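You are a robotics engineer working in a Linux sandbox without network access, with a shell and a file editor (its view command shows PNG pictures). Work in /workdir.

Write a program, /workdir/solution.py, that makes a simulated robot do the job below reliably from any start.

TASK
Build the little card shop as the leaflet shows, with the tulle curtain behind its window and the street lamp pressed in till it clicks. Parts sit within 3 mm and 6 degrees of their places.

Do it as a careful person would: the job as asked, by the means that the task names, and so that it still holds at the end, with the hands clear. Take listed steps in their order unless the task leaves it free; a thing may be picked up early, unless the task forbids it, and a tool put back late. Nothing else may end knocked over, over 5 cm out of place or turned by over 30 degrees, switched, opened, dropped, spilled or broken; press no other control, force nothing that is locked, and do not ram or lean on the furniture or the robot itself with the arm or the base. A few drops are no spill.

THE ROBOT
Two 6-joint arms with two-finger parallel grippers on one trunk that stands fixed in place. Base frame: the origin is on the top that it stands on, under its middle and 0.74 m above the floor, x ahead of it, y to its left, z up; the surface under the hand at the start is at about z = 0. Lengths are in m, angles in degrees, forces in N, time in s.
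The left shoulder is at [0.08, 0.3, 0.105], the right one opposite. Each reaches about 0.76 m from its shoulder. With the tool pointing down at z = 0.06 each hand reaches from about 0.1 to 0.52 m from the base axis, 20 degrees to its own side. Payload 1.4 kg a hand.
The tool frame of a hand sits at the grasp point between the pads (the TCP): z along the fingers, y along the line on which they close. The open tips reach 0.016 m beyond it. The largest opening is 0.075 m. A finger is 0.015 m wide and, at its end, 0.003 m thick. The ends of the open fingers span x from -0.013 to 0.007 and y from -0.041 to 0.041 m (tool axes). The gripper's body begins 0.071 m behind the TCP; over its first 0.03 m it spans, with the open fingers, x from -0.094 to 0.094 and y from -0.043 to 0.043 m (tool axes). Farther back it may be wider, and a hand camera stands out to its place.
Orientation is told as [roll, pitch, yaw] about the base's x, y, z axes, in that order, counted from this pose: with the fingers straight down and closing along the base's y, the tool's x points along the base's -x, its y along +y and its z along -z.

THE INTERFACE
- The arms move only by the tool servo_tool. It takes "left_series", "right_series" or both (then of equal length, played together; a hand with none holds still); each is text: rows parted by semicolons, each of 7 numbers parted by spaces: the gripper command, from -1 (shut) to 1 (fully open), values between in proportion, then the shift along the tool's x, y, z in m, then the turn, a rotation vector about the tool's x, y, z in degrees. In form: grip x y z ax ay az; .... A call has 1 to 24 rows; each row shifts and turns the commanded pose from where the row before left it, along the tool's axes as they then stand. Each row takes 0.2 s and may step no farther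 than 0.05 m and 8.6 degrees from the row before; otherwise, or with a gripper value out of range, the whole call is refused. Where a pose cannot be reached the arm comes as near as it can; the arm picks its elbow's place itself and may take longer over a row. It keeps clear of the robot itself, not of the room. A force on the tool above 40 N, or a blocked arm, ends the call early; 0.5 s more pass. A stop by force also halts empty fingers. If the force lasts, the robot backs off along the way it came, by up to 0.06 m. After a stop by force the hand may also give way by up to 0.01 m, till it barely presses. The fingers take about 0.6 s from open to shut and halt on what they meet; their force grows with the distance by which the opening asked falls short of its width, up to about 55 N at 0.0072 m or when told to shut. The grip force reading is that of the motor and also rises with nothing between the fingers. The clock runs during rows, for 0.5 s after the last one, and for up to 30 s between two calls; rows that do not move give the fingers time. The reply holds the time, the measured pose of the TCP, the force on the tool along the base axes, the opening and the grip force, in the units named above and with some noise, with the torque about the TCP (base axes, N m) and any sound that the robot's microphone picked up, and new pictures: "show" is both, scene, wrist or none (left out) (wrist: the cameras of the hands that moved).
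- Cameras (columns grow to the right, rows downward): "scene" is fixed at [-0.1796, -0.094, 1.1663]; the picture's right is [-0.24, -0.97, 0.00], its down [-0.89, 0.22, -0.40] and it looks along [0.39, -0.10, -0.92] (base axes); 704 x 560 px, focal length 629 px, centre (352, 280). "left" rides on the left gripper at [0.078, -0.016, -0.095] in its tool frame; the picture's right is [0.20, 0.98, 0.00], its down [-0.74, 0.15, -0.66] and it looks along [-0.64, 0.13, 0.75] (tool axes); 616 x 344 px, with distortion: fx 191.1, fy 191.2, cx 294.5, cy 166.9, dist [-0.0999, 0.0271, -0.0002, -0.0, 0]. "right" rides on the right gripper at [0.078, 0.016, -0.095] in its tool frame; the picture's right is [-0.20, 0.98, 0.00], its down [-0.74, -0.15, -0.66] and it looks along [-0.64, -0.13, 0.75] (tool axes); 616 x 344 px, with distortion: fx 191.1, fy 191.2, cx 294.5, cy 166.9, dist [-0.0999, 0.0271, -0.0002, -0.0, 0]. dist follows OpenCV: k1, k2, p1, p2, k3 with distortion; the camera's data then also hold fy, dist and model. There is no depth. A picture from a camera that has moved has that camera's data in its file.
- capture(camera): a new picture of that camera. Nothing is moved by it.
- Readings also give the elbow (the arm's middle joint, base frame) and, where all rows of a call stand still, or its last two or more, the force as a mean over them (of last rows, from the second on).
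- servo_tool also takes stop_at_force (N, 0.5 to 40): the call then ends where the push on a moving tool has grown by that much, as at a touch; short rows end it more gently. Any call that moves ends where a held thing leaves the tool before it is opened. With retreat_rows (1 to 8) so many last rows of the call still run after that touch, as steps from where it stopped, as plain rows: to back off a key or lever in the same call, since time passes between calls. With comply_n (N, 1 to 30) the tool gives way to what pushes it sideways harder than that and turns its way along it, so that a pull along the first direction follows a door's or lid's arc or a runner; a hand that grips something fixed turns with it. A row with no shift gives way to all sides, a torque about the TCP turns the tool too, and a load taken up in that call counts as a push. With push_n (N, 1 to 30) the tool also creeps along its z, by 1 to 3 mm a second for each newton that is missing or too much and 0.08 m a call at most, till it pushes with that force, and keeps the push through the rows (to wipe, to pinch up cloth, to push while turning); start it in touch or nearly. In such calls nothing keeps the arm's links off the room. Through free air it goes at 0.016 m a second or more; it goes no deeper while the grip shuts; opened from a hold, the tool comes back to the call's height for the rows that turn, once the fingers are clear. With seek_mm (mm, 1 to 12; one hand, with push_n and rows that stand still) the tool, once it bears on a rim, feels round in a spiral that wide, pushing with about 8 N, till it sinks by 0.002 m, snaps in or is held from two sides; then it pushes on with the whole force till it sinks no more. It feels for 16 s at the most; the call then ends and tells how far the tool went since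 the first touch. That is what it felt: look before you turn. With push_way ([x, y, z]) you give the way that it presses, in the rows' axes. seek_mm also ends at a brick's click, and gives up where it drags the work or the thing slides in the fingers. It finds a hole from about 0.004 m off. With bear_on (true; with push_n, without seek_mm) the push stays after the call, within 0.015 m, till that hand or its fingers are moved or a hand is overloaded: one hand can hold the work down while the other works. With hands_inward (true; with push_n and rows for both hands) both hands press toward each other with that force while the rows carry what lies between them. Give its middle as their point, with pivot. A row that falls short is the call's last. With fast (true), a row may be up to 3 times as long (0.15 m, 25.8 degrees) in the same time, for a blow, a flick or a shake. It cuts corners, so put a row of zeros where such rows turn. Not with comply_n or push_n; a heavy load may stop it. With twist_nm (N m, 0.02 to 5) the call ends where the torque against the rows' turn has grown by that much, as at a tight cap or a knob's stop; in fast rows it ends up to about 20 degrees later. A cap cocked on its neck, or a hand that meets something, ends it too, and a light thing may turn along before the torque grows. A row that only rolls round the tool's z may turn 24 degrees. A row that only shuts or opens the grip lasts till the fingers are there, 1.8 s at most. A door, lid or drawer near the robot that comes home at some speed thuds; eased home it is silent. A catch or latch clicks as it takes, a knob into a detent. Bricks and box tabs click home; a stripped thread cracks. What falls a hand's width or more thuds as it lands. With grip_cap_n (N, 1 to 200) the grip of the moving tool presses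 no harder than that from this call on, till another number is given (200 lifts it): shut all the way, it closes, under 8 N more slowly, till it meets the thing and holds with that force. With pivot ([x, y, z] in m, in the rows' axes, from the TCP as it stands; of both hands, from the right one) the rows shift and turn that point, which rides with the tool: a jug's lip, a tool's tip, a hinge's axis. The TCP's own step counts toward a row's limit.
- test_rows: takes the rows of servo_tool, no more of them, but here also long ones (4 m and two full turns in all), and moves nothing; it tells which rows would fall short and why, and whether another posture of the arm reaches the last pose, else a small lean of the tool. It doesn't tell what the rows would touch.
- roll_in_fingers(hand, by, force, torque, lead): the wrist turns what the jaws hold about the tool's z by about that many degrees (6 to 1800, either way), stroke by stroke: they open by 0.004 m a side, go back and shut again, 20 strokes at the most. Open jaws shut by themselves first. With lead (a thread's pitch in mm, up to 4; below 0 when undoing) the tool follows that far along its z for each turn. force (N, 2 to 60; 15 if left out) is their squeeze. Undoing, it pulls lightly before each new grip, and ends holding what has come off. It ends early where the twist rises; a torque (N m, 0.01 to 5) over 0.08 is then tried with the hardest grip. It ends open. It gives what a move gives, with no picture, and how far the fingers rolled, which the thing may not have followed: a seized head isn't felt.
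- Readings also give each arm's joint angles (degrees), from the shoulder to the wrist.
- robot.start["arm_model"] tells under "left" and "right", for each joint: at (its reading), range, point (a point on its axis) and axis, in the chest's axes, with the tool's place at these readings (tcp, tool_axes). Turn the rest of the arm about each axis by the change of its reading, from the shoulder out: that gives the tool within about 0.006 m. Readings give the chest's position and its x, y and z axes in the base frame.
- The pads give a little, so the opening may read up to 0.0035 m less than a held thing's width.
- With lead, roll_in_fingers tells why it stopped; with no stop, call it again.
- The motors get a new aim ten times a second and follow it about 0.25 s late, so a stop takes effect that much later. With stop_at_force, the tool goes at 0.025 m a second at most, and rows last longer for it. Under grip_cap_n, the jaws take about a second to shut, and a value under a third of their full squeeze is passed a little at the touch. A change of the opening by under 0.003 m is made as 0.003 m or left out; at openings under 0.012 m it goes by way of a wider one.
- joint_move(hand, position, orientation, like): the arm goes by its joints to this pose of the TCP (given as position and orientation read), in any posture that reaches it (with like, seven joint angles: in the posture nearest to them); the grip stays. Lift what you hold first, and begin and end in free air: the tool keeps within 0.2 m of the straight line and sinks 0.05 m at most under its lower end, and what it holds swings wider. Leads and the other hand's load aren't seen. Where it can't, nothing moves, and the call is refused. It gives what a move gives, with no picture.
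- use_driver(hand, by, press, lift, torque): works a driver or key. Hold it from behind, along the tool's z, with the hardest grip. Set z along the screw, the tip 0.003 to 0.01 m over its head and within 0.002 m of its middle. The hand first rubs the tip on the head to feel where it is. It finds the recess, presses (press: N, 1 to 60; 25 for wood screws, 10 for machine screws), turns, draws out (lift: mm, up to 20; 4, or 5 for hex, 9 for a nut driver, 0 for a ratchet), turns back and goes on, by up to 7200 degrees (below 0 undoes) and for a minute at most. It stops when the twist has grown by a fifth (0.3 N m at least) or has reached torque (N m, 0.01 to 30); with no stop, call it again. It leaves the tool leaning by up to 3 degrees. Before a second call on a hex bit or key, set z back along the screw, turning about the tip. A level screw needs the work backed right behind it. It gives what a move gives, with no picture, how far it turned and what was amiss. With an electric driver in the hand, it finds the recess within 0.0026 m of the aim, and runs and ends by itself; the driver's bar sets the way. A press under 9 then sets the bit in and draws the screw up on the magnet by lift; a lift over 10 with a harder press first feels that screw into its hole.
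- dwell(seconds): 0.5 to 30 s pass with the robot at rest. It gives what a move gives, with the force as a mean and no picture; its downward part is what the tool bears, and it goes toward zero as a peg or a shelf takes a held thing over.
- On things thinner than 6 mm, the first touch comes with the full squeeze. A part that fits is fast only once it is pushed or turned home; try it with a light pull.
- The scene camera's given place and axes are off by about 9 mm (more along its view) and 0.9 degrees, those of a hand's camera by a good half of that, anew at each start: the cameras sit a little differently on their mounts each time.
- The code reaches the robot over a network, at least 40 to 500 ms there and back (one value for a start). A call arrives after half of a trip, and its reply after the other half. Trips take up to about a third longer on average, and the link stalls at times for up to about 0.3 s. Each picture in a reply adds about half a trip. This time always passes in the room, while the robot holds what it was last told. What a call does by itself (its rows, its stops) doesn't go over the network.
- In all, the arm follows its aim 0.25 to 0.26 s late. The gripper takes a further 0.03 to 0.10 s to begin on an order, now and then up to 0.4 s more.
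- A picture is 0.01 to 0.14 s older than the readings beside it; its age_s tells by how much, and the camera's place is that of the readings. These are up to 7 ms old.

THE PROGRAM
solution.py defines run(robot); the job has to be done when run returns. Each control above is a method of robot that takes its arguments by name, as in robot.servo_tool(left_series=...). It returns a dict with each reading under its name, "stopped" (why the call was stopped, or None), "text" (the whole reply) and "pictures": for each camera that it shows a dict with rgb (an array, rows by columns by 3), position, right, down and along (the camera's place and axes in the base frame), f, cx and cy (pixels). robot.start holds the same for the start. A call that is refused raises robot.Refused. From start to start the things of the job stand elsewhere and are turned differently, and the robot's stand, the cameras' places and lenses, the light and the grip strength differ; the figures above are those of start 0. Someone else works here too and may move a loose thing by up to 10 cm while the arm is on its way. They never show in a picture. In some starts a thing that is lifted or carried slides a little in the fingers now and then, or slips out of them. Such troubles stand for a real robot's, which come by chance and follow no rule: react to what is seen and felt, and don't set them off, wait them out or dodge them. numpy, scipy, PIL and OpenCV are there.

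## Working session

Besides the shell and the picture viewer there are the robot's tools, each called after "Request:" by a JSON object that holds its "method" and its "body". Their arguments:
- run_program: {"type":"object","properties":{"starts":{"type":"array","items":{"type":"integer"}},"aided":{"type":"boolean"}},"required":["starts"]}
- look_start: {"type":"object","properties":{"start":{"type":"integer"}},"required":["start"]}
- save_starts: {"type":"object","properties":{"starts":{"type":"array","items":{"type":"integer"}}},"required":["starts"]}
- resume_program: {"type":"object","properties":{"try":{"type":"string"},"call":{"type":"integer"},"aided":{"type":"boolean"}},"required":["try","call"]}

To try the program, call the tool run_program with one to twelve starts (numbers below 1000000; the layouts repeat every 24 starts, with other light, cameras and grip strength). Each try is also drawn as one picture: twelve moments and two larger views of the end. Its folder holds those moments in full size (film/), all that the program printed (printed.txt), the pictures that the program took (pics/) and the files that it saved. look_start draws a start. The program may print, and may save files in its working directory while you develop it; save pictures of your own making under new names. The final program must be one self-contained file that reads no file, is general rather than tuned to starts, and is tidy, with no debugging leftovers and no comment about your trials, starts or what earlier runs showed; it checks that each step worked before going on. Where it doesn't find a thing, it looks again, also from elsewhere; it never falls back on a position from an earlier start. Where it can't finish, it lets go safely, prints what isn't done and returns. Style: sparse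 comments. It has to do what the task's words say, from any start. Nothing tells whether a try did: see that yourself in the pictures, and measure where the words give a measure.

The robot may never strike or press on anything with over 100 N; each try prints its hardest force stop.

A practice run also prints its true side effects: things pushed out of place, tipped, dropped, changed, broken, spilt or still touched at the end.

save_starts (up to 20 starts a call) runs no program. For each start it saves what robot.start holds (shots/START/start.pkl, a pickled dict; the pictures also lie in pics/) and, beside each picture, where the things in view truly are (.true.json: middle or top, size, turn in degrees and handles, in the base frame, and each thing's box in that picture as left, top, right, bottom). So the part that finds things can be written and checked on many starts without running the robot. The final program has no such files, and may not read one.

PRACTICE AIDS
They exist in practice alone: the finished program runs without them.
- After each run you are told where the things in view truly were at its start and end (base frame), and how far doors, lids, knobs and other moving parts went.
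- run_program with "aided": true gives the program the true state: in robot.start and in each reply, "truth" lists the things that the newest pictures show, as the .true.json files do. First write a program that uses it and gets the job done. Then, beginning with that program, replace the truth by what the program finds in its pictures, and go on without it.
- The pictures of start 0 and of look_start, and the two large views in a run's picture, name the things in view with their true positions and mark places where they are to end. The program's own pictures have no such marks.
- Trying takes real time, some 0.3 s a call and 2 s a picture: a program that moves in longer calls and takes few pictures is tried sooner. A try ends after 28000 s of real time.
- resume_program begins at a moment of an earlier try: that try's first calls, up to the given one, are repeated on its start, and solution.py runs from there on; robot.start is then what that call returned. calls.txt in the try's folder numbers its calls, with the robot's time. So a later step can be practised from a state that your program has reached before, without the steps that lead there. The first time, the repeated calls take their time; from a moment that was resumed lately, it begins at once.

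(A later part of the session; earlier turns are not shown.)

```bash
cd /workdir && wc -l src/* && cat src/k_job.py
```

```text
   174 src/a_geom.py
   112 src/b_shape.py
   204 src/c_parts.py
   203 src/d_view.py
   142 src/e_board.py
    60 src/e_search.py
    28 src/f_calib.py
   235 src/g_arm.py
    71 src/h_plan.py
   310 src/i_bench.py
   267 src/j_build.py
   292 src/k_job.py
  2098 total


# ---------------------------------------------------------------- the whole job

NO_WAY = np.inf, None, None


class Builder(Handler):
    """Decides on each move, checks that it worked, and puts right what did not."""

    def __init__(self, robot):
        super().__init__(robot)
        self.hindrances, self.roomy = {}, False

    def make_room(self):
        """Slides the plinth a little by a post where the arm's foot would keep the hand from a socket."""
        arm, steps = self.arm, SIDESTEPS[np.hypot(*SIDESTEPS.T) < 30]
        poses = shift(*steps.T) @ self.plinth.pose
        room = ARM_FOOT.distance(apply(poses, [outline.mean(0) for outline in SOCKETS]), 42.).min(1)
        best = (room + 10 * separation(PLINTH, poses, self.obstacles(self.plinth)).clip(max=4)).argmax()
        if room[best] < room[0] + 5:
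            return
        post = max(self.plinth.pose @ shift(*np.transpose(POSTS), 70), key=from_base)
        hands = post @ turn('z', range(0, 360, 90)) @ DOWN
        hand = hands[np.nanargmin(np.abs(arm.model.joints(hands)[:, 5]))]
        arm.opening = 40
        way = self.way_down(hand, hand[:3, 3])
        self.travel(way[0])
        self.track(self.plinth, [arm.look()])
        with contextlib.suppress(Trouble):
            arm.go(way, stop_at_force=15)
            arm.fingers(0)
            pull = shift(*steps[best] + 10 * unit(steps[best])) @ arm.pose
            arm.go(arm.model.joints(straight(arm.pose, pull, 3)), free=False, stop_at_force=15)
        arm.ease()
        arm.fingers(40)
        self.rise()
        self.plinth.put(poses[best])
        self.find(self.plinth)

    def hindrance(self, part, pose, depth, grasp, play):
        """The cost of getting to a part that sits so deep at a pose, with the fingers open by play, and away again."""
        arm, hand, breadth, around = self.arm, pose @ grasp, width(part, grasp), self.obstacles(part)
        laden = Space(arm.model, around, breadth + max(play, 11), (part.shape, inv(grasp)))
        empty = Space(arm.model, around + [(part.shape, pose)], breadth + max(play, 11))
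        try:
            for space, rise in ((laden, depth + 8), (empty, 0)):
                way = space.column(self.joints(shift(z=rise) @ hand, pose[:3, 3] + [0, 0, rise]), self.ceiling() + 12)
                if len(way) > 1 and space.clearance_between(way[:-1], way[1:]).min() < 1:
                    return np.inf
            if from_base(hand) > 200:
                return 0
            route = empty.route(arm.q, way[-1], self.ceiling())
        except NoWay:
            return np.inf
        if not self.load and abs(arm.opening - breadth - play) > 3:
            arm.fingers(breadth + play)
        return 20 * arm.falls_short(route, way[::-1])

    def choose(self, part, start, depth, site):
        """The best (cost, grasp, site) for carrying a part from start to a site."""
        best = NO_WAY
        for cost, grasp, turned in rank_grasps(self.arm.model, self.obstacles(part), part, start, depth, site):
            for pose, deep, play in ((start, depth, part.play), (turned.pose, site.depth, 0)):
                key = *(pose @ grasp).round(2).ravel(), play
                if cost < best[0] and key not in self.hindrances:
                    self.hindrances[key] = self.hindrance(part, pose, deep, grasp, play)
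                cost += self.hindrances.get(key, 0)
            if cost < best[0]:
                best = cost, grasp, turned
        return best

    def stations(self, part, slope=(0, 0, 0)):
        """Places at which a part can be set down for a new grasp; a slope favours one side of the table."""
        if part.slot:
            spots = sorted(grid(span(60, 15), span(112, 56), [RAIL_TOP]), key=lambda spot: math.dist(spot, part.slot.mouth))
            sites = [Site(self.rack, spot, part.slot.depth, turn('z', yaw))
                     for spot in spots for yaw in range(0, 360 // part.turns, 180)]
            free = separation(part.shape, np.array([site.pose for site in sites]), self.obstacles(part, self.rack)) > 8
            return list(itertools.compress(sites, free))
        reach = np.linalg.norm(TABLE[..., :2] - BASE[:2], axis=2)
        room = self.room_on_table(3, part.shape.high[0] + 90, part) - part.shape.high[0]
        score = room - 10 * np.maximum(45 - room, 0) - (reach - 320) ** 2 / 400 + TABLE @ slope
        score[(TABLE[..., 1] < -720) | (TABLE[..., 1] > -100) | (TABLE[..., 0] < 80)] = -np.inf
        spot = TABLE.reshape(-1, 3)[score.argmax()]
        across = turn('z', np.angle(complex(*(spot - BASE)[:2]), deg=True) + 90)
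        upright, *lying = attitudes(part.shape)
        poses = [turn('z', yaw) for yaw in np.arange(0, 1 if part.round else 360 / part.turns, 45)]
        poses += [turn('z', yaw) @ A for A in lying if tilt_of(A) < 135 for yaw in (0, 180, 90, 270)]
        return [Site(None, tuple(spot), 0, across @ A) for A in poses]

    def way_home(self, part, start, depth, stations, direct=True):
        """The first move, as (cost, grasp, site), of the best way home from start.

        Where the direct way is awkward, the part is set down at a station and gripped anew.
        """
        best = self.choose(part, start, depth, part.home) if direct and not by_tips(start) else NO_WAY
        for n, station in enumerate(stations):
            if best[0] < 8 + n / 8 or fallen(station.pose) and (best[0] < 20 or not fallen(start)):
                break
            cost, grasp, site = self.choose(part, start, depth, station)
            if cost + 3 < best[0]:
                further = [other for other in stations if fallen(station.pose) and not fallen(other.pose)]
                cost += self.way_home(part, station.pose, station.depth, further)[0]
            if cost + 3 < best[0]:
                best = cost + 3, grasp, site
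        return best

    def plan(self, part, away):
        self.hindrances = {}
        for slope in np.c_[[0, .3, .5, .5, .8]] * self.random.normal(size=(5, 3)):
            cost, grasp, site = self.way_home(part, part.pose, part.depth, self.stations(part, slope), not away)
            if site:
                self.cost = cost  # dev
                return grasp, site
        raise NoWay('no grasp will do')

    def refuge(self, *preferred):
        """The best place for the part in the hand, as it is held: a preferred site or else a station."""
        part, grasp = self.load, inv(self.load.local)
        stations = [site.turned(angle) for site in self.stations(part) if not fallen(site.local)
                    for angle in np.arange(0, 360, 360 / part.turns)]
        for sites in (preferred, stations):
            costs = [site_cost(self.arm.model, self.obstacles(), part, site.pose, grasp[None], site.depth + 4, 11)[0]
                     for site in sites]
            for k in np.argsort(costs + self.random.uniform(0, 1, len(costs))):
                if np.isfinite(costs[k]) and not self.hindrance(part, sites[k].pose, sites[k].depth, grasp, 0):
                    return sites[k]
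        return self.site

    def fetch(self, part, away=False):
        """Picks a part up; a card that only leans in its place is set upright there."""
        grasp, self.site = self.plan(part, away)
        if part.shape is ROOF and self.site.host:
            over = shift(z=30) @ self.site.pose
            self.travel(self.way_down(over @ grasp, over[:3, 3])[0])
            self.track(self.plinth, [self.arm.look()])
        depth, self.grasp = part.depth, grasp
        here = part.home.turned(yaw_of(inv(part.home.pose) @ part.pose))
        if part.shape in CARDS and not away and np.abs(here.pose - part.pose).max() < .1:
            self.site = here
            self.close_on(part, grasp, self.straddle)
            self.settle()
        else:
            self.close_on(part, grasp, self.reach_for)
            self.lift(depth)

    def covers(self, part):
        """The parts that have been set in after a part and keep the hand from it."""
        later = self.parts[self.parts.index(part) + 1:]
        return [other for other in later if other.seated and other.shape in (FRONT_WALL, ROOF, CHIMNEY, SIGN)]

    def inspect(self, part):
        """Checks that a part stands upright where it was set; if not, notes how it stands."""
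        seen = part.pose if part.shape is LAMP and self.arm.clicked else self.examine(part)
        if seen is None:
            return self.lose(part)
        off = vector(inv(part.pose) @ seen)
        strict = part.shape in CARDS and part.settings < 7 and not self.covers(part)
        if part.slot:
            part.sway = apply(frame(off), [(0, 0, part.shape.high[2])])[0, 1]
        if part.base is self.rack:
            part.put(part.pose @ shift(off[0]), self.rack)
        elif tilt_of(seen) > (3 if strict else 6) or np.abs(off[:3]).max() > 3:
            print(f'The {part.name} does not stand right; it is taken again.')
            part.seated, part.bias = False, np.clip(part.bias - .5 * np.sign(part.sway), -1.5, 1.5)
            if part.shape not in CARDS or np.abs(off[[0, 2, 4]]).max() > 3:
                part.put(part.pose @ frame(off * [1, 0, 1, 0, 1, 0]) if part.slot else seen, part.base)

    def lose(self, part):
        part.put(level(part.pose, 0))
        part.seated, part.dropped = False, True
        self.missing.append(part)

    def slipped(self, part):
        """A part that slips out right over its slot or socket has most likely fallen into it."""
        self.load = None
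        for site in (self.site, self.origin):
            if site.host and np.linalg.norm((part.pose - site.pose)[:2, 3]) < 12:
                part.base, part.local = site.host, site.local
                part.seated = site is self.site and site.host is part.home.host
                return self.unchecked.append(part)
        self.lose(part)

    def recover(self, trouble):
        """Gets the hand clear after trouble, and looks for what has gone astray."""
        arm, part = self.arm, self.load
        self.shaken = True
        arm.ease()
        if part and arm.gap < self.grip / 2:
            self.slipped(part)
        if not self.load and arm.opening == 0:
            arm.fingers(arm.gap + 11)
        if self.load and np.linalg.norm(self.offset()[:2]) < 12 and self.offset()[2] < self.site.depth:
            self.lower(self.site.depth + 6)
        self.rise()
        self.look_for_missing()
        if self.load:
            self.site = self.refuge(self.site) if isinstance(trouble, Astray) else self.refuge()

    def look_for_missing(self):
        while self.missing:
            self.find(self.missing[-1])
            self.roomy &= self.missing[-1] is not self.plinth
            self.missing = [thing for thing in self.missing if thing is not self.missing[-1]]

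    def advance(self, part):
        """Takes the next step with a part."""
        if self.missing:
            self.look_for_missing()
        elif self.load:
            self.set_in()
        elif self.unchecked:
            self.inspect(part)
            self.unchecked.remove(part)
        elif self.shaken and part.shape in (FRONT_WALL, ROOF):
            self.unchecked, self.shaken = [card for card in self.parts if card.seated and card.shape in CARDS], False
        elif not self.roomy and not any(other.seated and other.slot for other in self.parts):
            self.roomy = True
            self.make_room()
        elif self.covers(part):
            self.fetch(self.covers(part)[-1], away=True)
        else:
            self.fetch(part)

    def due(self):
        """The part to be worked on next, or None when all is done."""
        for part in self.parts:
            part.seated &= part.shape is not LAMP or self.arm.clicked
        return next(filter(None, [self.load, *self.unchecked, *(part for part in self.parts if not part.seated)]), None)

    def work(self, due):
        """Works on the parts that due() names, and deals with trouble a few times for each."""
        troubles, pending = [], None
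        for _ in range(250):
            part = due()
            if not part:
                return
            try:
                if pending:
                    self.recover(pending)
                    pending = None
                else:
                    self.grasp = self.grasp if self.load else None
                    self.advance(part)
            except Trouble as trouble:
                print(f'Trouble with the {part.name}: {trouble}.')
                troubles, pending = troubles + [part], trouble
                if isinstance(trouble, Astray):
                    self.missing.append(trouble.thing)
                if self.grasp is not None:
                    part.failures.append(self.grasp)
                if troubles.count(part) > 6:
                    break
        raise Trouble(f'the {part.name} could not be set in')

    def review(self):
        """Steps back and looks at the finished shop from its front."""
        views = self.circle_round(apply(self.plinth.pose, [(0, -26, 72)])[0], 2, 240, 340)
        if not self.locate(self.plinth, views, 4.5, 2):
            raise Trouble('the shop does not look as it should')

    def let_go(self):
        """Sets down what the hand still holds, and gets the hand clear."""
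        if self.load:
            self.missing = []
            with contextlib.suppress(Trouble):
                self.recover(None)
                self.work(lambda: self.load)
        if self.load:
            with contextlib.suppress(Trouble):
                self.arm.go([self.carry_to(shift(z=-h) @ self.load.pose) for h in np.arange(4, self.load.pose[2, 3] + 6, 4)],
                            free=False, stop_at_force=6)
            self.arm.fingers(self.grip + 11)
            self.load = None
        self.rise()


def run(robot):
    builder = Builder(robot)
    try:
        builder.survey()
        builder.work(builder.due)
        builder.review()
        print('The shop is built.')
    except Exception as trouble:
        print(f'Stopping: {trouble}.')
        builder.let_go()
    undone = [part.name for part in builder.parts if not part.seated or part in builder.unchecked]
    if undone:
        print(f'Not done: {", ".join(undone)}.')
```

```bash
cd /workdir && cat src/j_build.py
```

```text
# ---------------------------------------------------------------- picking up and setting in

# Offsets along and across the fingers at which a mouth is felt for; the third finds its rim.
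FEEL = [(0, 0), (0, 0), (0, 4.5), (0, 0), (1.6, 0), (-1.6, 0), (0, 1.4), (0, -1.4), (3.2, 0), (-3.2, 0),
        (1.6, 1.4), (-1.6, -1.4), (-1.6, 1.4), (1.6, -1.4), (4.8, 0), (-4.8, 0)]


class Handler(Bench):
    """Moves one part at a time; site is where the part in the hand is to go."""

    def __init__(self, robot):
        super().__init__(robot)
        self.site = self.origin = self.grasp = self.grip = self.imprint = None
        self.twist, self.missing, self.unchecked = 1, [], []
        self.shaken = self.unseen = False

    def take(self, part, grasp):
        """Notes how a part lies in the fingers that have just closed on it."""
        arm = self.arm
        off = vector(inv(arm.pose) @ part.pose @ grasp)
        self.load, self.grasp, self.grip = part, grasp, arm.gap
        self.origin = Site(part.base, (0, 0, 0), 0, part.local)
        part.seated, part.dropped, part.sway = False, False, 0
        part.base, part.local = arm, frame(off * [1, 0, 1, 0, 1, 0]) @ inv(grasp)
        self.regard(arm.look())

    def regard(self, view):
        """Fits the part in the hand to a picture, and notes how it shows there."""
        part, lean, screens = self.load, 1 if self.load.round else .15, self.screens(view, self.load)
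        ranges, spread = (span(3, .5), span(1, .5), 0, 0, 0, 0), (2, .6, .15, lean + .3, lean, .3)
        if part.shape is ROOF:
            ranges, spread = (span(9, 1), span(1, 1), span(4, 1), 0, 0, 0), (4, .6, 1.5, .45, .2, .4)
        shown, support = fit(part.shape, part.local, [(view, view.hand, screens)], ranges, spread, about=self.grasp)
        self.imprint, self.unseen = Imprint(view, part.shape, shown, screens), support < .35
        self.shown = shown  # dev
        if not (part.slot or self.unseen):
            part.local = shown

    def check_load(self, view):
        self.load.local = self.imprint.follow(view, self.obstacles()) @ self.load.local
        if self.unseen:
            self.regard(view)

    def spot(self, part, views, reach):
        """Renews the pose of a part that is about to be picked up."""
        if part.base in (self.plinth, self.rack):
            self.track(part.base, views)
        elif not self.locate(part.base or part, views, 1.5 if part.base else reach, 0 if part.base else reach):
            raise Astray(part.base or part)

    def approach(self, part, grasp):
        """Joint angles down to where the fingertips are just over a part, and from there on to the grasp."""
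        hand = part.pose @ grasp
        way = self.way_down(hand, hand[:3, 3])
        over = self.space().height(self.arm.model.pose(way)) > apply(part.pose, part.shape.corners)[:, 2].max() + 7
        return way[over], way[over.sum() - 1:]

    def reach_for(self, part, grasp):
        arm, way = self.arm, self.approach(part, grasp)[1]
        goal = arm.model.pose(way[-1])
        for within in (0, 2, 2.5, 3, 3.5, 4):
            if np.linalg.norm((arm.pose - goal)[:3, 3]) > within:
                arm.go(way, stop_at_force=15)
                arm.ease()
                way = arm.model.joints(straight(arm.pose, goal))
        if np.linalg.norm((arm.pose - goal)[:3, 3]) > 7:
            raise Trouble('the hand did not get to it')

    def straddle(self, part, grasp):
        """Lowers the open fingers astride a card that leans, so that they will close on it upright."""
        top = shift(*grasp[:3, 3])
        point = inv(grasp) @ top
        self.hover(part, point, part.pose @ top, 22, True)
        self.track(part.base, [self.arm.look()])
        self.alight(part, point, part.pose @ top @ shift(y=part.bias), 0)
        self.arm.ease()

    def close_on(self, part, grasp, reach):
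        arm, breadth = self.arm, width(part, grasp)
        arm.opening = breadth + part.play
        self.travel(self.approach(part, grasp)[0][0])
        views = [arm.look()]
        try:
            self.spot(part, views, 9)
        except Astray:
            views = self.circle_round(part.middle, 2, 150, 260)
            self.spot(part, views, 9)
            self.travel(self.approach(part, grasp)[0][0])
        arm.go(self.approach(part, grasp)[0])
        views.append(arm.look())
        in_sight = len(views[-1].outline(part.shape, part.pose, self.screens(views[-1], part))[0]) > 30
        if part.base is None and in_sight and self.match(part, part.pose, views[-1:], 4.5, 4.5)[1] < .44:
            raise Astray(part)
        self.spot(part, views, 4.5)
        reach(part, grasp)
        arm.fingers(0)
        if arm.gap < .8 or abs(arm.gap + 1 - breadth) > 1.5 + breadth / 6:
            arm.fingers(max(breadth, arm.gap) + 11)
            self.unchecked += [part] * bool(part.base)
            raise Trouble('the fingers did not close on it')
        self.take(part, grasp)

    def lift(self, depth):
        """Draws the part in the hand out of its seat and up."""
        start = self.load.pose
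        self.arm.go([self.carry_to(T) for T in straight(start, shift(z=depth + 4) @ start, 4)])
        self.rise()
        self.check_load(self.arm.look())

    def carry_to(self, pose):
        """Joint angles that bring the part in the hand to a pose."""
        return self.joints(pose @ inv(self.load.local), pose[:3, 3])

    def sight(self):
        """Renews the poses of the part in the hand and of what it goes into."""
        view = self.arm.look()
        self.check_load(view)
        if self.load.shape is not ROOF:
            self.track(self.site.host, [view])

    def line_up(self):
        """Brings the part in the hand to just over its mouth."""
        def way():
            over = shift(z=self.site.depth + 10) @ self.site.pose
            return self.way_down(over @ inv(self.load.local), over[:3, 3])
        self.travel(way()[0])
        self.sight()
        self.arm.go(way())
        self.sight()

    def landing(self, part, point, target):
        """Where the shoulder alone would bring a frame fixed to the tool down to the level of a target.

        Gives the other joints' errors there, the same in mm, the shoulder's turn, and its turn per mm.
        """
        model, q = self.arm.model, self.arm.q.copy()
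        J = model.jacobian(q, point)
        for _ in range(3):
            miss = vector(inv(target) @ model.pose(q) @ point)
            q[1] -= miss[2] / J[2, 1]
        J = model.jacobian(q, point)
        used = [0, 1, 3] if part.round else [0, 1, 3, 5]
        rows = [0, 1, 2, 5][:len(used)]
        error = np.zeros(6)
        error[used] = np.linalg.solve(J[rows][:, used], miss[rows])
        error[1] = 0
        lever = np.hypot(J[0], J[1]) + np.abs(np.radians(J[5])) * part.shape.high[0]
        return error, np.abs(error) * lever, q[1] - self.arm.q[1], -1 / J[2, 1]

    def hover(self, part, point, target, height, free):
        """Goes to where a turn of the shoulder alone brings the point down by a height, to the target."""
        self.arm.ease()
        q = self.joints(target @ inv(point), target[:3, 3])
        self.arm.go(q - [0, height * self.landing(part, point, target)[3], 0, 0, 0, 0], free=free)
        self.arm.ease()

    def alight(self, part, point, target, beyond):
        """Takes fine aim from where the hand hovers, and lets it down."""
        for within in np.linspace(.3, .6, 8):
            error, size, *_ = self.landing(part, point, target)
            if size.max() < within:
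                break
            self.arm.nudge(-error * (size >= within))
        *_, drop, per_mm = self.landing(part, point, target)
        self.arm.dip(drop + beyond * per_mm)

    def offset(self):
        """Where the part in the hand is against its seat."""
        return (self.load.pose - self.site.pose)[:3, 3]

    def lower(self, height, **options):
        """Moves the part in the hand straight to a height above its seat."""
        x, y, now = self.offset()
        heights = np.linspace(now, height, int(abs(now - height) / 5) + 3)[1:]
        self.arm.go([self.carry_to(shift(x, y, h) @ self.site.pose) for h in heights], free=False, **options)

    def try_mouth(self, x, y, look):
        """Lets the part down at an offset from its mouth; gives how far it went in."""
        part, site = self.load, self.site
        mouth = shift(x, y, site.depth)
        if site.host is self.rack:
            # Its slots are long: only offsets across them count, and one corner can lead the way.
            mouth = shift(0, y + x / 2, site.depth) @ turn('y', 1.5)
        self.hover(part, part.local, site.pose @ mouth, 4, look)
        if look:
            self.sight()
        self.alight(part, part.local, site.pose @ mouth, 4)
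        self.lower(site.depth - 10)
        return site.depth - self.offset()[2]

    def enter(self):
        """Lowers the part into its mouth, feeling round for it where it is not met at once."""
        part, site = self.load, self.site
        enough = {ROOF: 4.3, LAMP: 3.9}.get(part.shape, 5.2 if site.depth < 10 else 6.3)
        across = np.degrees(np.arctan2(-part.local[1, 0], part.local[1, 1]))
        for n, (x, y, _) in enumerate(apply(turn('z', across), np.c_[FEEL, np.zeros(len(FEEL))])):
            sunk = self.try_mouth(x, y, n % 3 == 0)
            if sunk > enough:
                return
            self.lower(site.depth + (14 if n < 2 else 4) + max(-sunk, 0))
            if n == 2 and sunk < -.5:
                part.local = part.local @ shift(z=sunk - 1.5)
                view = self.arm.look()
                self.imprint = Imprint(view, part.shape, part.local, self.screens(view, part))
        self.missing.append(site.host.base or site.host)
        raise Trouble('it would not go in')

    def wedge(self):
        """Twists a card in its loose slot till both its ends bear, so that it stays upright."""
        T, roll = self.load.pose, self.arm.q[5]
        self.twist = math.copysign(5, roll if abs(roll) > 105 else -self.twist)
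        goal = T @ turn('z', self.twist - yaw_of(inv(self.site.pose) @ T))
        self.arm.go([self.carry_to(U) for U in straight(T, goal, 2)], free=False)
        if abs(yaw_of(inv(self.site.pose) @ self.load.pose)) > 4.3:
            raise Trouble('it is not in its slot with both ends')

    def loosen(self, part):
        self.arm.ease()
        self.arm.ease()
        if part.slot:
            self.arm.slacken()
        self.arm.fingers(self.grip + 11)

    def click_in(self, lamp):
        """Presses the lamp home with the fingertips on its foot, as it would tip if pressed from higher up."""
        arm = self.arm
        point = inv(arm.pose) @ lamp.pose @ shift(z=-12)
        self.hover(lamp, point, lamp.pose, 4, True)
        self.alight(lamp, point, lamp.pose, 0)
        with contextlib.suppress(Trouble):
            arm.fingers(13)
            touch = shift(z=lamp.pose[2, 3] + 31 - arm.pose[2, 3]) @ arm.pose
            arm.go(arm.model.joints(straight(arm.pose, touch, 3)), free=False)
            for force in range(8, 39, 5):
                if not arm.clicked and np.linalg.norm((arm.pose @ point - lamp.pose)[:2, 3]) < 10:
                    arm.press(shift(z=15), force)
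        self.loosen(lamp)
        if not arm.clicked:
            raise Trouble('it did not click')

    def settle(self):
        """Presses the part in the hand to the bottom of its seat and lets go of it."""
        part, site = self.load, self.site
        if site.depth:
            self.arm.press(part.local, 6)
        if part.shape in CARDS and site.host is not self.rack:
            self.wedge()
        self.loosen(part)
        self.load, part.base, part.local = None, site.host, site.local
        if part.shape is LAMP and site.depth:
            self.click_in(part)
        part.seated, part.dropped = site.host is part.home.host, bool(fallen(site.local))
        part.settings += part.seated
        self.unchecked += [part] * bool(site.depth)
        self.shaken |= part.seated
        self.rise()
        self.arm.set_aim()

    def set_in(self):
        self.line_up()
        if self.site.depth:
            self.enter()
        if not 0 < self.site.depth < 10:
            self.lower(-3, stop_at_force=18)
        self.settle()
```

```bash
cd /workdir && cat src/i_bench.py
```

```text
# ---------------------------------------------------------------- the work place

def spread_out(q, count):
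    """Of many joint angles, a few that differ as much as can be."""
    chosen = [0]
    for _ in range(count - 1):
        apart = np.linalg.norm((q[:, None] - q[chosen]) * [1.5, 1, 1, 1, 1, .5], axis=2)
        chosen.append(apart.min(1).argmax())
    return list(q[chosen])


class Bench:
    """Keeps track of where things are, and moves the hand about between them."""

    def __init__(self, robot):
        self.arm, self.random = Arm(robot), np.random.default_rng(1)
        self.plinth, self.rack = Thing('plinth', PLINTH), Thing('rack', RACK)
        self.parts, self.load, self.margin = kit(self.plinth, self.rack), None, 45
        for part in self.parts:
            if part.slot:
                part.base, part.local = self.rack, part.slot.local

    def family(self, thing):
        """A thing and all that it carries, each with its pose in the thing's frame."""
        members = {thing: EYE}
        for part in self.parts:
            if part.base is thing:
                members.update({member: part.local @ T for member, T in self.family(part).items()})
        return members

    def obstacles(self, *others):
        roots = [t for t in [self.plinth, self.rack] + self.parts if t.base is None and t.local is not None]
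        return [(thing.shape, root.pose @ T) for root in roots for thing, T in self.family(root).items()
                if thing not in others]

    def space(self):
        load = self.load and (self.load.shape, self.load.local)
        return Space(self.arm.model, self.obstacles(), max(self.arm.gap, self.arm.opening), load)

    def ceiling(self):
        tops = [apply(T, shape.corners)[:, 2].max() for shape, T in self.obstacles()]
        return max([POST_TOP] + tops) + self.margin + 6 * bool(self.load)

    def rise(self):
        path = self.space().column(self.arm.q, self.ceiling())
        if len(path) > 1:
            self.arm.go(path[1:])
        if not self.arm.in_step:
            self.arm.set_aim()

    def travel(self, q):
        self.rise()
        self.arm.go(self.space().route(self.arm.q, q, self.ceiling()))

    def joints(self, hand, pivot):
        q, _ = within_reach(self.arm.model, hand, pivot, 12)
        if np.isnan(q).any():
            raise NoWay('out of reach')
        return q

    def way_down(self, hand, pivot):
        """Joint angles from over the ceiling down to a pose of the hand."""
        return self.space().column(self.joints(hand, pivot), self.ceiling())[::-1]

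    def viewpoints(self, target, near, far, slant=0, count=20000):
        """Joint angles, over the ceiling, from which the camera has a point well in view."""
        model, space, draw = self.arm.model, self.space(), lambda a, b: self.random.uniform(a, b, count)
        lean, wide = (20 + slant / 2, 1.2) if self.load else (40 + slant, .7 + slant / 60)
        cameras = turn('z', draw(-180, 180)) @ turn('x', draw(-lean, lean)) @ turn('y', draw(-lean, lean)) @ DOWN @ MOUNT
        sight = unit(np.c_[draw(-wide, wide), draw(-.5, -.2), np.ones(count)])
        sight *= draw(near, far)[:, None]
        rays = (cameras[:, :3, :3] @ sight[..., None])[..., 0]
        cameras[:, :3, 3] = target - rays
        hands = cameras @ inv(model.mount)
        k = (unit(rays)[:, 2] < slant / 100 - .6) & (from_base(hands) > 150) & (from_base(hands @ inv(WRIST_TO_TCP)) > 115)
        if self.load:
            mount = inv(self.load.local) @ model.mount
            k &= ~self.load.shape.hides(mount[:3, 3], apply(mount, sight), 25)
        seen = k.copy()
        for shape, T in self.obstacles():
            spot = apply(inv(T), [target])
            if shape.distance(spot)[0] > 1:
                seen[seen] = ~shape.hides(spot[0], apply(inv(T), cameras[seen, :3, 3]), 0)
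        q = model.joints(hands[seen if seen.sum() > k.sum() / 10 else k])
        q = q[(model.room(q) > 3) & (q[:, 0] < 50) & (q[:, 2] > 30)][:2000]
        q = q[space.height(model.pose(q)) > self.ceiling() + 8][:400]
        return q[space.clearance(q) > 25] if len(q) else q

    def tour(self, stops):
        """Takes a picture at each of the joint angles, the nearest first."""
        views = []
        while stops:
            with contextlib.suppress(NoWay):
                self.travel(stops.pop(np.abs(stops - self.arm.q).max(1).argmin()))
            views.append(self.arm.look())
        return views

    def watch(self, targets, near, far):
        """Takes a picture of each of the points, from a place that is not far to go to."""
        views = []
        for target in targets:
            q = self.viewpoints(target, near, far)
            if len(q):
                views += self.tour([q[np.abs(q - self.arm.q).max(1).argsort()[len(q) // 20]]])
        return views

    def circle_round(self, target, count, near=170, far=300):
        """Takes pictures of a point from different sides."""
        for extra, slant in ((0, 0), (100, 0), (200, 30)):
            q = self.viewpoints(target, near, far + extra, slant)
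            if len(q) > 20:
                break
        return self.tour(spread_out(q[np.abs(q - self.arm.q).max(1).argsort()] if len(q) else self.arm.q[None], count))

    def sweep(self):
        """Pictures of the whole work place."""
        rounds = [(r, a) for r, way in ((440, 1), (190, -1)) for a in [25, -8, -40, -72, -105][::way]]
        return self.watch([apply(shift(*BASE) @ turn('z', a), [(r, 0, 0)])[0] for r, a in rounds], 280, 340)

    def screens(self, view, *others):
        held = [(self.load.shape, view.hand @ self.load.local)] if self.load and self.load not in others else []
        return [view.fingers, (ARM_FOOT, EYE), (UPPER_ARM, view.shoulder)] + held + self.obstacles(*others)

    def sights(self, views, *others):
        return [(view, EYE, self.screens(view, *others)) for view in views]

    def floors(self, views):
        """Those of the pictures in which the plinth's floor can be read."""
        for view in views:
            view.board = read_floor(view, [view.fingers])
        return [view for view in views if view.board]

    def calibrate(self, floors):
        """Looks at the plinth from all round and fits the arm to that; gives the pictures."""
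        for _ in range(4):
            self.plinth.put(level(floors[-1].camera @ floors[-1].board[0], 0))
            views = self.circle_round(apply(self.plinth.pose, [(0, 25, FLOOR)])[0], 9)
            fresh = self.floors(views)
            for used in (floors + fresh, fresh) if len(fresh) > 5 else ():
                model, errors = calibrate(self.arm.model, used)
                if errors.max() < 4:
                    self.arm.model, self.margin = model, 14
                    used[-1].place(model)
                    self.plinth.put(level(used[-1].camera @ used[-1].board[0], 0))
                    return views
            floors = fresh or floors
        raise Trouble('the arm could not be calibrated')

    def survey(self):
        self.arm.opening, views, floors = 10, [], []
        for _ in range(3):
            if not floors:
                views = self.sweep()
                floors = self.floors(views)
        if not floors:
            raise Trouble('the plinth is nowhere to be seen')
        views += self.calibrate(floors)
        for view in views:
            view.place(self.arm.model)
        loose = [self.rack] + [part for part in self.parts if not part.slot]
        for thing in sorted(loose, key=lambda thing: -thing.shape.high[0]):
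            self.search(thing, views)
        for thing in loose + [self.plinth]:
            if thing.local is None or not self.confirm(thing):
                self.find(thing)
        self.arm.set_aim()

    def assembly(self, thing):
        """The shape and the coloured points of a thing with all that it carries."""
        family = self.family(thing)
        return (joined([(member.shape, T) for member, T in family.items()]),
                [(apply(T, [point])[0], colour) for member, T in family.items()
                 for point, colour in PAINT.get(member.shape, [])])

    def match(self, thing, T, views, reach, swing):
        """Fits a thing's outline near T; gives the pose and the support."""
        shape, sights = self.assembly(thing)[0], self.sights(views, *self.family(thing))
        sights.sort(key=lambda s: -len(s[0].outline(shape, T, s[2])[0]) / np.sum((s[0].camera - T)[:3, 3] ** 2))
        middle = apply(T, [(thing.shape.low + thing.shape.high) / 2])[0]
        radius = np.abs(apply(T, shape.corners) - middle)[:, :2].max()
        swing = 0 if thing.round and not fallen(T) else swing
        ranges = span(reach, 1.5), span(reach, 1.5), 0, 0, 0, span(swing, min(100 / radius, 7.5))
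        if thing.dropped:
            return fit(shape, T, sights[:6], ranges, (9, 9, 1.5, 3, 3, swing + .1), 1., inv(T) @ shift(*middle))
        play = 1 if thing.base is None else 4
        return fit(shape, level(T, T[2, 3]), sights[:6], ranges, (9, 9, .3 * play, .1 * play, .1 * play, swing + .1), 1.)

    def room_on_table(self, z, limit, *others):
        """For each cell of the table, how far the nearest thing is at a height."""
        taken = self.obstacles(*others) + [(ROOM, EYE), (ARM_FOOT, EYE)]
        return np.min([shape.distance(apply(inv(T), TABLE + [0, 0, z]), limit) for shape, T in taken], 0)

    def search(self, thing, views, near=None):
        """Looks for a thing by its colours and outline; tells whether it seems to be there.

        A dropped thing may lie in any way, on the table or on something flat.
        """
        (shape, paint), family, found = self.assembly(thing), self.family(thing), [(0, None, 0)]
        small = shape.high[0] < 25
        for floor in (0, RACK_FLOOR, FLOOR) if thing.dropped else (0,):
            allowed = self.room_on_table(floor + 6, 10, *family) > 3
            if floor:
                allowed &= self.room_on_table(floor - 2, 10, *family) < 0
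            if near is not None:
                allowed &= np.linalg.norm(TABLE[..., :2] - near[:2], axis=2) < 200
            for A in attitudes(thing.shape)[:None if thing.dropped else 1] if paint and allowed.any() else ():
                A, circuit = shift(z=floor) @ A, 360 if fallen(A) else 1 if thing.round else 360 / thing.turns
                peaks = colour_peaks([(apply(A, [point])[0], colour) for point, colour in paint], views,
                                     np.arange(0, circuit, 15 if small else 4), allowed, 3)
                if near is not None and thing is self.rack:
                    peaks.append((peaks[0][0], thing.pose))
                found += [(colour, *self.match(thing, T @ A, views, 7.5, 45 if small else 6))
                          for colour, T in peaks if colour > .2]
        colour, T, support = max(found, key=lambda f: f[0] * f[2])
        self.found = colour, support  # dev
        if colour * support > .15:
            thing.put(T)
        return colour * support > .15

    def locate(self, thing, views, reach, swing):
        """Renews a thing's pose from pictures; tells whether it is there."""
        T, support = self.match(thing, thing.pose, views, reach, swing)
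        self.support = support  # dev
        there = support > (.3 if thing is self.rack else .39)
        if there:
            thing.put(T, thing.base)
        return there

    def confirm(self, thing):
        """Looks closely at where a thing seems to be; tells whether it is there."""
        views = self.circle_round(thing.middle + [0, 0, 12], 4 if thing is self.rack or thing.dropped else 2, 150, 260)
        if thing.shape in (ROOF, RACK):
            thing.put(max((self.match(thing, thing.pose @ turn('z', a), views, 3, 2) for a in (0, 180)),
                          key=lambda f: f[1])[0])
        there = self.locate(thing, views, 6, 4)
        if thing.dropped and thing.shape in TOP_MARKS:
            (marks, colour), flipped = TOP_MARKS[thing.shape], thing.pose @ shift(z=thing.shape.high[2]) @ ON_HEAD
            thing.put(max(thing.pose, flipped, key=lambda T: likeness(views, apply(T, marks), colour).sum()))
        return there and (thing is not self.plinth or self.track_plinth(views[-1]))

    def find(self, thing):
        """Looks for a thing round where it last was, and then everywhere."""
        for n, near in enumerate(([] if thing.local is None else [thing.pose[:3, 3]] * 2) + [None] * 2):
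            thing.dropped |= n > 0 and thing.shape in FALLEN
            views = self.sweep() if near is None else self.circle_round(near + [0, 0, 20], 4, 260, 360)
            if thing is self.plinth and any(self.track_plinth(view) for view in views[::-1]):
                return
            if self.search(thing, views, near) and self.confirm(thing):
                return
        raise Trouble(f'the {thing.name} is nowhere to be seen')

    def read_plinth(self, view):
        """The plinth's pose from its floor, or None where that does not show."""
        view.board = read_floor(view, self.screens(view, self.plinth), self.plinth.pose)
        if view.board:
            T, cov = view.camera @ view.board[0], view.board[1]
            off = vector(inv(T) @ level(T, 0))[2:5]
            return T @ frame(cov[:, 2:5] @ np.linalg.solve(cov[2:5, 2:5] + np.diag([.5, .15, .15]) ** 2, off))

    def track_plinth(self, view):
        """Renews the plinth's pose from its floor, its outline or its walls; tells whether it was seen."""
        known, T, support = self.plinth.pose, self.read_plinth(view), 1
        if T is None or np.linalg.norm((T - known)[:3, 3]) > 5:
            fits = [align(PLINTH, U, self.sights([view], self.plinth), level(U, 0), (1, 1, .2, .05, .05, .4))
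                    for U in (known, T) if U is not None]
            T, support = max(fits, key=lambda f: f[1])
            view.dbg = support  # dev
        if support > .47:
            self.plinth.put(T)
        return support > .47 or self.match(self.plinth, known, [view], 1.5, 0)[1] > .39

    def track(self, host, views):
        """Renews the pose of what a part stands in or goes into."""
        known = self.plinth.pose
        seen = self.track_plinth(views[-1]) if host is self.plinth else host is None or self.locate(host, views, 1.5, 0)
        if not seen or np.abs(self.plinth.pose - known).max() > 20:
            raise Astray(host.base or host)

    def stance(self, part, views):
        """The pose in which a part that has been set in shows in pictures, and the support for it."""
        racked, sights = part.base is self.rack, self.sights(views, part)
        lean = 12 * (racked or part.shape in CARDS)
        ranges = span(15 if racked else 1.5, 1.5), span(1.5, 1.5), 0, span(lean, 1), 0, 0
        T, support = fit(part.shape, part.pose, sights, ranges, (1 + 8 * racked, 1, .5, lean / 2 + .7, .7, 1), 1., shift(z=4))
        fits = [(T, support)]
        for side in (-1, 1) if lean and not racked else ():
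            poses = part.pose @ jams(part.shape, side)
            T = poses[score_poses(part.shape, part.pose, poses, sights, 1.).argmax()]
            T, support = align(part.shape, T, sights, T, (1, .5, .3, 1, .3, .5))
            fits.append((T, support - .05))
        return max(fits, key=lambda f: f[1])

    def examine(self, part):
        """Looks at a part that has been set in; gives its pose as seen, or None if it does not show there."""
        top, views = apply(part.pose, [(0, 0, part.shape.high[2] + 2)])[0], []
        host = self.rack if part.base is self.rack else self.plinth
        if np.linalg.norm((self.arm.pose[:3, 3] - top)[:2]) < 60:
            views.append(self.arm.look())
        if part.shape in CARDS or host is self.rack or not views:
            views += self.circle_round(top, 2, 150, 240)
        T, support = self.stance(part, views)
        if support < .43 or tilt_of(T) > 2.5:
            views += self.circle_round(top, 4, 150, 240)
            self.track(host, views)
            T, support = self.stance(part, views)
        self.seen = support, vector(inv(part.pose) @ T), len(views)  # dev
        colours = [likeness(views, apply(T, [point]), colour)[0] for point, colour in PAINT.get(part.shape, [])]
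        return T if support + .2 * np.mean(colours or [.5]) > .38 else None
```

```bash
cd /workdir && cut -c1-260 runs/057_start68/dev.txt | head -120; ls runs/057_start68
```

```text
   search rack 0.53 0.54 tilt 0
   search roof 0.83 0.78 tilt 0
   search counter 0.76 0.85 tilt 0
   search dress form 0.70 0.71 tilt 0
   search left pot 0.79 0.67 tilt 0
   search right pot 0.73 0.56 tilt 0
   search lamp 0.48 0.78 tilt 0
   search chimney 0.83 0.80 tilt 0
   locate rack 22 0.53 [319.13 -76.03   0.24 -90.35]
   locate counter 24 0.72 [ 137.49 -486.23    0.18   76.18]
   locate dress form 26 0.67 [ 201.07 -467.09    0.19   -0.  ]
   locate left pot 28 0.68 [ 259.08 -655.29    0.04   -0.  ]
   locate right pot 30 0.68 [ 423.09 -275.06   -0.03   -0.  ]
   locate lamp 32 0.78 [ 239.32 -536.99    0.49   -0.  ]
   locate roof 34 0.76 [ 381.43 -552.97   -0.67 -101.06]
   locate chimney 36 0.86 [ 103.98 -572.84   -0.08  -25.93]
   locate plinth 38 0.82 [ 253.49 -310.77    0.02   70.36]
   plinth [ 253.76 -310.7     0.26   70.36] [144.   692.58 313.26 140.     5.67]
== counter cost 0.6 tilt -0 [ 0.  0. 31.] to [-34.  34.  16.] pic 39 call 97
   locate counter 39 0.77 [ 137.9  -486.76    0.18   75.98]
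   locate counter 40 0.76 [ 138.45 -486.48    0.03   76.1 ]
   take [-0.01  0.38  1.64  0.29 -0.03  0.07] [-0.01  0.38  1.64  0.29 -0.03  0.07]
   gap 19.1 force 57 call 111
   plinth [ 253.32 -310.56   -0.03   70.35] [ 93.   575.43 192.33  88.     5.5 ]
   plinth [ 253.3  -311.09   -0.11   70.12] [ 84.   377.02 165.14  70.     8.6 ]
   plinth [ 253.51 -311.64    0.1    70.03] [ 77.   335.98 156.84  67.     7.98]
   lower -2 [ 0.12 -0.97 -0.12 -0.25 -0.09 -0.03] F [0.8, 0.0, 4.1]
   press 6 [-0.69 -1.58 -0.53 -0.36  0.2   0.17] F [0.9, 0.3, 8.4]
 examine counter 0.68 [ 0.3  0.1 -0.1  0.  -0.1  0.3] TRUE [-0.78  0.16  0.    0.  ] tilt 0 pic 47 1
== dress form cost 0.0 tilt -0 [ 0.  0. 54.] to [26. 14. 16.] pic 47 call 135
   locate dress form 47 0.74 [ 200.15 -468.      0.18   -0.  ]
   locate dress form 48 0.75 [ 199.96 -467.91    0.24    0.  ]
   take [ 0.38  0.16  0.81  1.85 -0.13 -0.  ] [ 0.38  0.16  0.81  1.85 -0.13 -0.  ]
   gap 17.4 force 57 call 148
   plinth [ 253.27 -310.72   -0.24   70.24] [102.   601.52 248.89 101.     7.09]
   plinth [ 253.33 -311.29   -0.2    70.04] [ 95.   490.18 203.15  90.     9.8 ]
   load 53 0.26 0.32 [-0.5   1.   -1.25] 
   plinth [ 253.31 -311.82   -0.17   70.02] [102.   449.18 191.11  92.    10.3 ]
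   lower -2 [ 1.88  1.22  7.62  0.08 -0.62  0.51] F [-2.8, 0.2, 10.5]
   lower 22 [ 2.56  1.9  21.93  0.2  -0.07  0.22] F [-0.8, -0.4, -2.0]
   lower -2 [ 2.58  1.93  7.12  0.22 -0.66  0.52] F [-0.9, -0.4, 11.3]
   lower 22 [ 3.44  2.16 22.51  0.08 -0.26  0.12] F [-0.4, 0.2, -1.3]
   lower -2 [ 3.19 -4.28  8.07 -0.04 -0.23  0.22] F [-0.1, -1.0, 13.5]
   lower 12 [ 3.34 -2.6  12.38  0.3  -0.02  0.32] F [-0.4, -0.5, -1.2]
   load 54 0.09 0.15 [2.75 0.25 3.  ] 
   plinth [ 253.28 -311.57   -0.11   70.  ] [ 98.   471.61 195.87  93.    11.25]
   lower -2 [ 0.38 -0.06  7.27 -0.39 -0.23  0.24] F [-2.6, -1.1, 10.5]
   lower 12 [ 0.26  1.88 11.79  0.29  0.18  0.25] F [1.0, -0.2, -1.6]
   lower -2 [ 0.35 -0.48  6.97 -0.09 -0.52  0.24] F [-0.1, -0.1, 9.8]
   lower 12 [ 0.87  0.85 12.4   0.36 -0.13  0.35] F [-0.8, -0.1, -1.3]
   lower -2 [ 4.24  2.66  6.47  0.18 -0.8   0.44] F [-0.8, -0.2, 8.9]
   lower 12 [ 5.24  3.4  12.27  0.03 -0.18  0.64] F [-0.1, -0.8, -0.2]
   load 55 0.05 0.12 [1.75 3.   2.75] 
   plinth [ 253.49 -310.57    0.06   70.2 ] [100.   467.82 192.34  94.    10.1 ]
   lower -2 [ 0.89 -0.8   6.8  -0.32 -0.15  0.44] F [-0.9, -0.3, 10.2]
   lower 12 [ 0.67 -0.47 12.01 -0.07  0.    0.15] F [-1.1, 1.1, -1.9]
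   lower -2 [-0.52  1.6   6.69 -0.18 -0.19  0.34] F [-0.2, -0.7, 10.5]
   lower 12 [-0.73  2.78 11.49  0.07 -0.03  0.25] F [0.3, 0.0, -2.1]
   lower -2 [-3.07 -1.57  7.3  -0.35 -0.08  0.34] F [0.3, -0.5, 11.8]
   lower 12 [-3.67 -1.37 12.91 -0.05 -0.01  0.15] F [0.4, 0.3, -0.1]
   load 56 0.05 0.16 [ 1.5  2.5 -1. ] SLID
   plinth [ 253.61 -310.63    0.23   70.24] [102.   468.07 193.69  93.     9.52]
   lower -2 [ 1.75  3.64  4.41 -0.21 -0.17  0.06] F [0.5, -0.6, 7.2]
   lower 12 [ 1.91  3.91 12.11 -0.18 -0.03  0.16] F [0.5, -0.7, -0.9]
   lower -2 [-1.75 -1.05  5.04 -0.18 -0.18 -0.04] F [0.1, 0.1, 8.0]
   lower 12 [-2.    0.37 12.34  0.15  0.02 -0.03] F [0.5, 0.0, -2.0]
   lower -2 [ 0.56  4.17  4.3  -0.26 -0.09  0.26] F [0.9, -0.8, 9.0]
   lower 12 [ 0.53  4.04 12.42  0.08  0.12 -0.03] F [-0.4, 0.1, -1.1]
   load 57 0.08 0.13 [0.75 0.   3.25] 
   plinth [ 253.64 -311.25    0.11   70.03] [ 98.   484.43 205.85  93.     9.69]
   lower -2 [ 2.12  1.79  4.3  -0.2   0.03  0.17] F [0.2, -0.4, 7.3]
   lower 12 [ 1.77  1.83 11.81 -0.06 -0.    0.17] F [0.8, -0.3, -1.2]
   lower -2 [-3.03  1.75  5.01 -0.01  0.12  0.07] F [0.5, -1.6, 9.7]
   lower 12 [-2.87  2.03 12.41 -0.01  0.12  0.17] F [0.0, -0.8, -1.2]
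   lower -2 [-5.07 -1.11  5.03 -0.02 -0.02  0.07] F [0.6, -0.3, 8.4]
   lower 12 [-4.94 -1.11 11.73  0.06  0.03 -0.03] F [0.3, 0.9, -0.9]
   load 58 0.09 0.15 [0.5 0.  2.5] 
   plinth [ 253.57 -310.49    0.02   70.22] [ 95.   487.68 200.85  95.     9.64]
   lower -2 [ 2.54  3.56  4.24 -0.3  -0.17 -0.02] F [-1.1, -0.7, 7.7]
   lower 12 [ 2.44  3.88 10.95 -0.1   0.07 -0.01] F [-1.4, 0.2, -1.0]
Trouble with the dress form: it would not go in.
 recover 299 59
   plinth [ 253.88 -310.85    0.11   70.31] [137.   651.51 273.63 127.     6.27]
   lower -3 [ 0.19 -1.73 -0.68  0.26  0.08  0.06] F [0.2, 2.5, -1.3]
== dress form cost 0.0 tilt -0 [ 0.  0. 54.] to [26. 14. 16.] pic 65 call 325
   locate dress form 65 0.24 [  81.   -687.      0.    153.11]
   locate dress form 67 0.18 [  81.   -687.      0.    153.11]
Trouble with the dress form: the dress form is not where it was.
 recover 334 68
   search dress form 0.54 0.16 tilt 0
   search dress form 0.64 0.57 tilt 95
   locate dress form 79 0.78 [  66.25 -680.81   13.2   119.71]
== dress form cost 6.1 tilt 60 [-9.53  0.   61.5 ] to [  81. -687.    0.] pic 80 call 365
   locate dress form 80 0.83 [  69.45 -679.94   13.33  120.25]
   locate dress form 81 0.78 [  69.34 -679.92   13.71  119.68]
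   take [ 0.76 -0.28  0.64  0.93 -0.61  0.06] [ 0.76 -0.28  0.64  0.93 -0.61  0.06]
   gap 17.4 force 57 call 377
   lower -3 [-0.35  2.53 -1.65  0.37  0.09  0.1 ] F [-0.3, 0.8, 1.1]
== dress form cost 0.0 tilt -0 [ 0.  0. 54.] to [26. 14. 16.] pic 86 call 391
   locate dress form 86 0.71 [  82.06 -686.1    -0.01  -11.89]
   locate dress form 87 0.57 [  81.84 -686.11    0.01  -11.89]
   take [-0.87  0.15  0.58  2.08 -0.75  0.01] [-0.87  0.15  0.58  2.08 -0.75  0.01]
   gap 17.4 force 57 call 402
   plinth [ 253.46 -310.42   -0.02   70.26] [ 99.   604.91 254.97 101.     7.55]
   !! call 405 stopped in row 8 (right hand): the held thing left the tool; the commanded pose is now the measured one ['stopped in row 8 (right hand): the held thing left the tool; the commanded pose is now the measured one']
Trouble with the dress form: stopped in row 8 (right hand): the held thing left the tool; the commanded pose is now the measured one.
 recover 405 91
   plinth [ 253.9  -310.85    0.31   70.35] [125.   568.83 244.13 116.     5.97]
 examine dress form 0.27 [-1.3  1.3 -0.2 -0.4 -0.3  0. ] TRUE [ 45.67  14.21  -0.   101.  ] tilt 95 pic 96 5
   search dress form 0.57 0.34 tilt 96
   locate dress form 103 0.25 [ 218.46 -248.18   31.25   29.95]
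   search dress form 0.60 0.62 tilt 95
   locate dress form 111 0.52 [ 239.55 -266.08   31.     51.06]
Trouble with the dress form: no grasp will do.
 recover 458 112
Trouble with the dress form: no grasp will do.
 recover 459 112
Trouble with the dress form: no grasp will do.
 recover 460 112
Trouble with the dress form: no grasp will do.
calls.pkl
calls.txt
dev.txt
film
film.png
log000.pkl
log050.pkl
log100.pkl
pics
printed.txt
solution.py
```

```bash
cd /workdir && cat dev/tmp/v5.py; python dev/tmp/v5.py 57_68 49 52 53 54; grep -n "class Imprint" -A45 src/d_view.py
```

```text
import sys;sys.path.insert(0,'/workdir/dev')
from rl import *
ims=[]
for a in sys.argv[1:]:
    if '_' in a: L,V=load(a)
    else:
        im=np.ascontiguousarray(V[int(a)].rgb[...,::-1].astype(np.uint8));cv2.putText(im,a,(5,20),0,.6,(0,255,255),2);ims.append(im)
ims+=[ims[0]*0]*(-len(ims)%3)
cv2.imwrite('/tmp/o.png',np.vstack([np.hstack(ims[i:i+3]) for i in range(0,len(ims),3)]))
168:class Imprint:
169-    """The edges that a part shows in the hand, as points in the tool's frame."""
170-
171-    def __init__(self, view, shape, local, screens):
172-        field = view.edge_field(.7)
173-        uv = np.argwhere(np.linalg.norm(field, axis=2) > .45)[:, ::-1]
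174-        uv = uv[view.inside(uv)]
175-        camera = inv(view.hand @ local) @ view.camera
176-        share = shape.depth(camera[:3, 3], apply(camera, view.ray(uv) * 400), .6)
177-        X = apply(view.camera, view.ray(uv) * 400 * share[:, None])
178-        k = np.flatnonzero(share < 1)
179-        k = k[~view.hidden(X[k], screens, 1.5)]
180-        k = k[::len(k) // 400 + 1]
181-        self.points, self.edges = apply(inv(view.hand), X[k]), field[uv[k, 1], uv[k, 0]]
182-
183-    def follow(self, view, screens):
184-        """The part's motion in the tool's frame: it slides mostly downward, and turns between the pads."""
185-        k = ~view.hidden(apply(view.hand, self.points), screens, 3)
186-        down = unit(-view.hand[2, :3] * [1, 0, 1])
187-        ways = np.array([np.cross([0, 1, 0], down), down, (0, 0, 0)])
188-
189-        def score(slides, blur):
190-            motions = shift(*(slides @ ways).T) @ turn('y', slides[:, 2])
191-            seen = sample(view.edge_field(blur), view.pixel(apply(inv(view.camera) @ view.hand @ motions, self.points[k])))
192-            match = (seen * self.edges[k]).sum((1, 2)) / ((self.edges[k] ** 2).sum() + 25)
193-            return match - np.linalg.norm(slides * [.012, .004, .004], axis=1), motions
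194-        if k.sum() < 30:
195-            return EYE
196-        slides = grid(span(4, 1), range(-3, 13), span(8, 1))
197-        slides = slides[score(slides, 1.)[0].argmax()] + grid(*[span(1, .25)] * 3)
198-        (scores, motions), (still, _) = score(slides, .7), score(np.zeros((1, 3)), .7)
199-        self.dbg = still[0], scores.max(), slides[scores.argmax()]  # dev
200-        if scores.max() < still[0] + .1:
201-            return EYE
202-        self.points = apply(motions[scores.argmax()], self.points)
203-        return motions[scores.argmax()]
```

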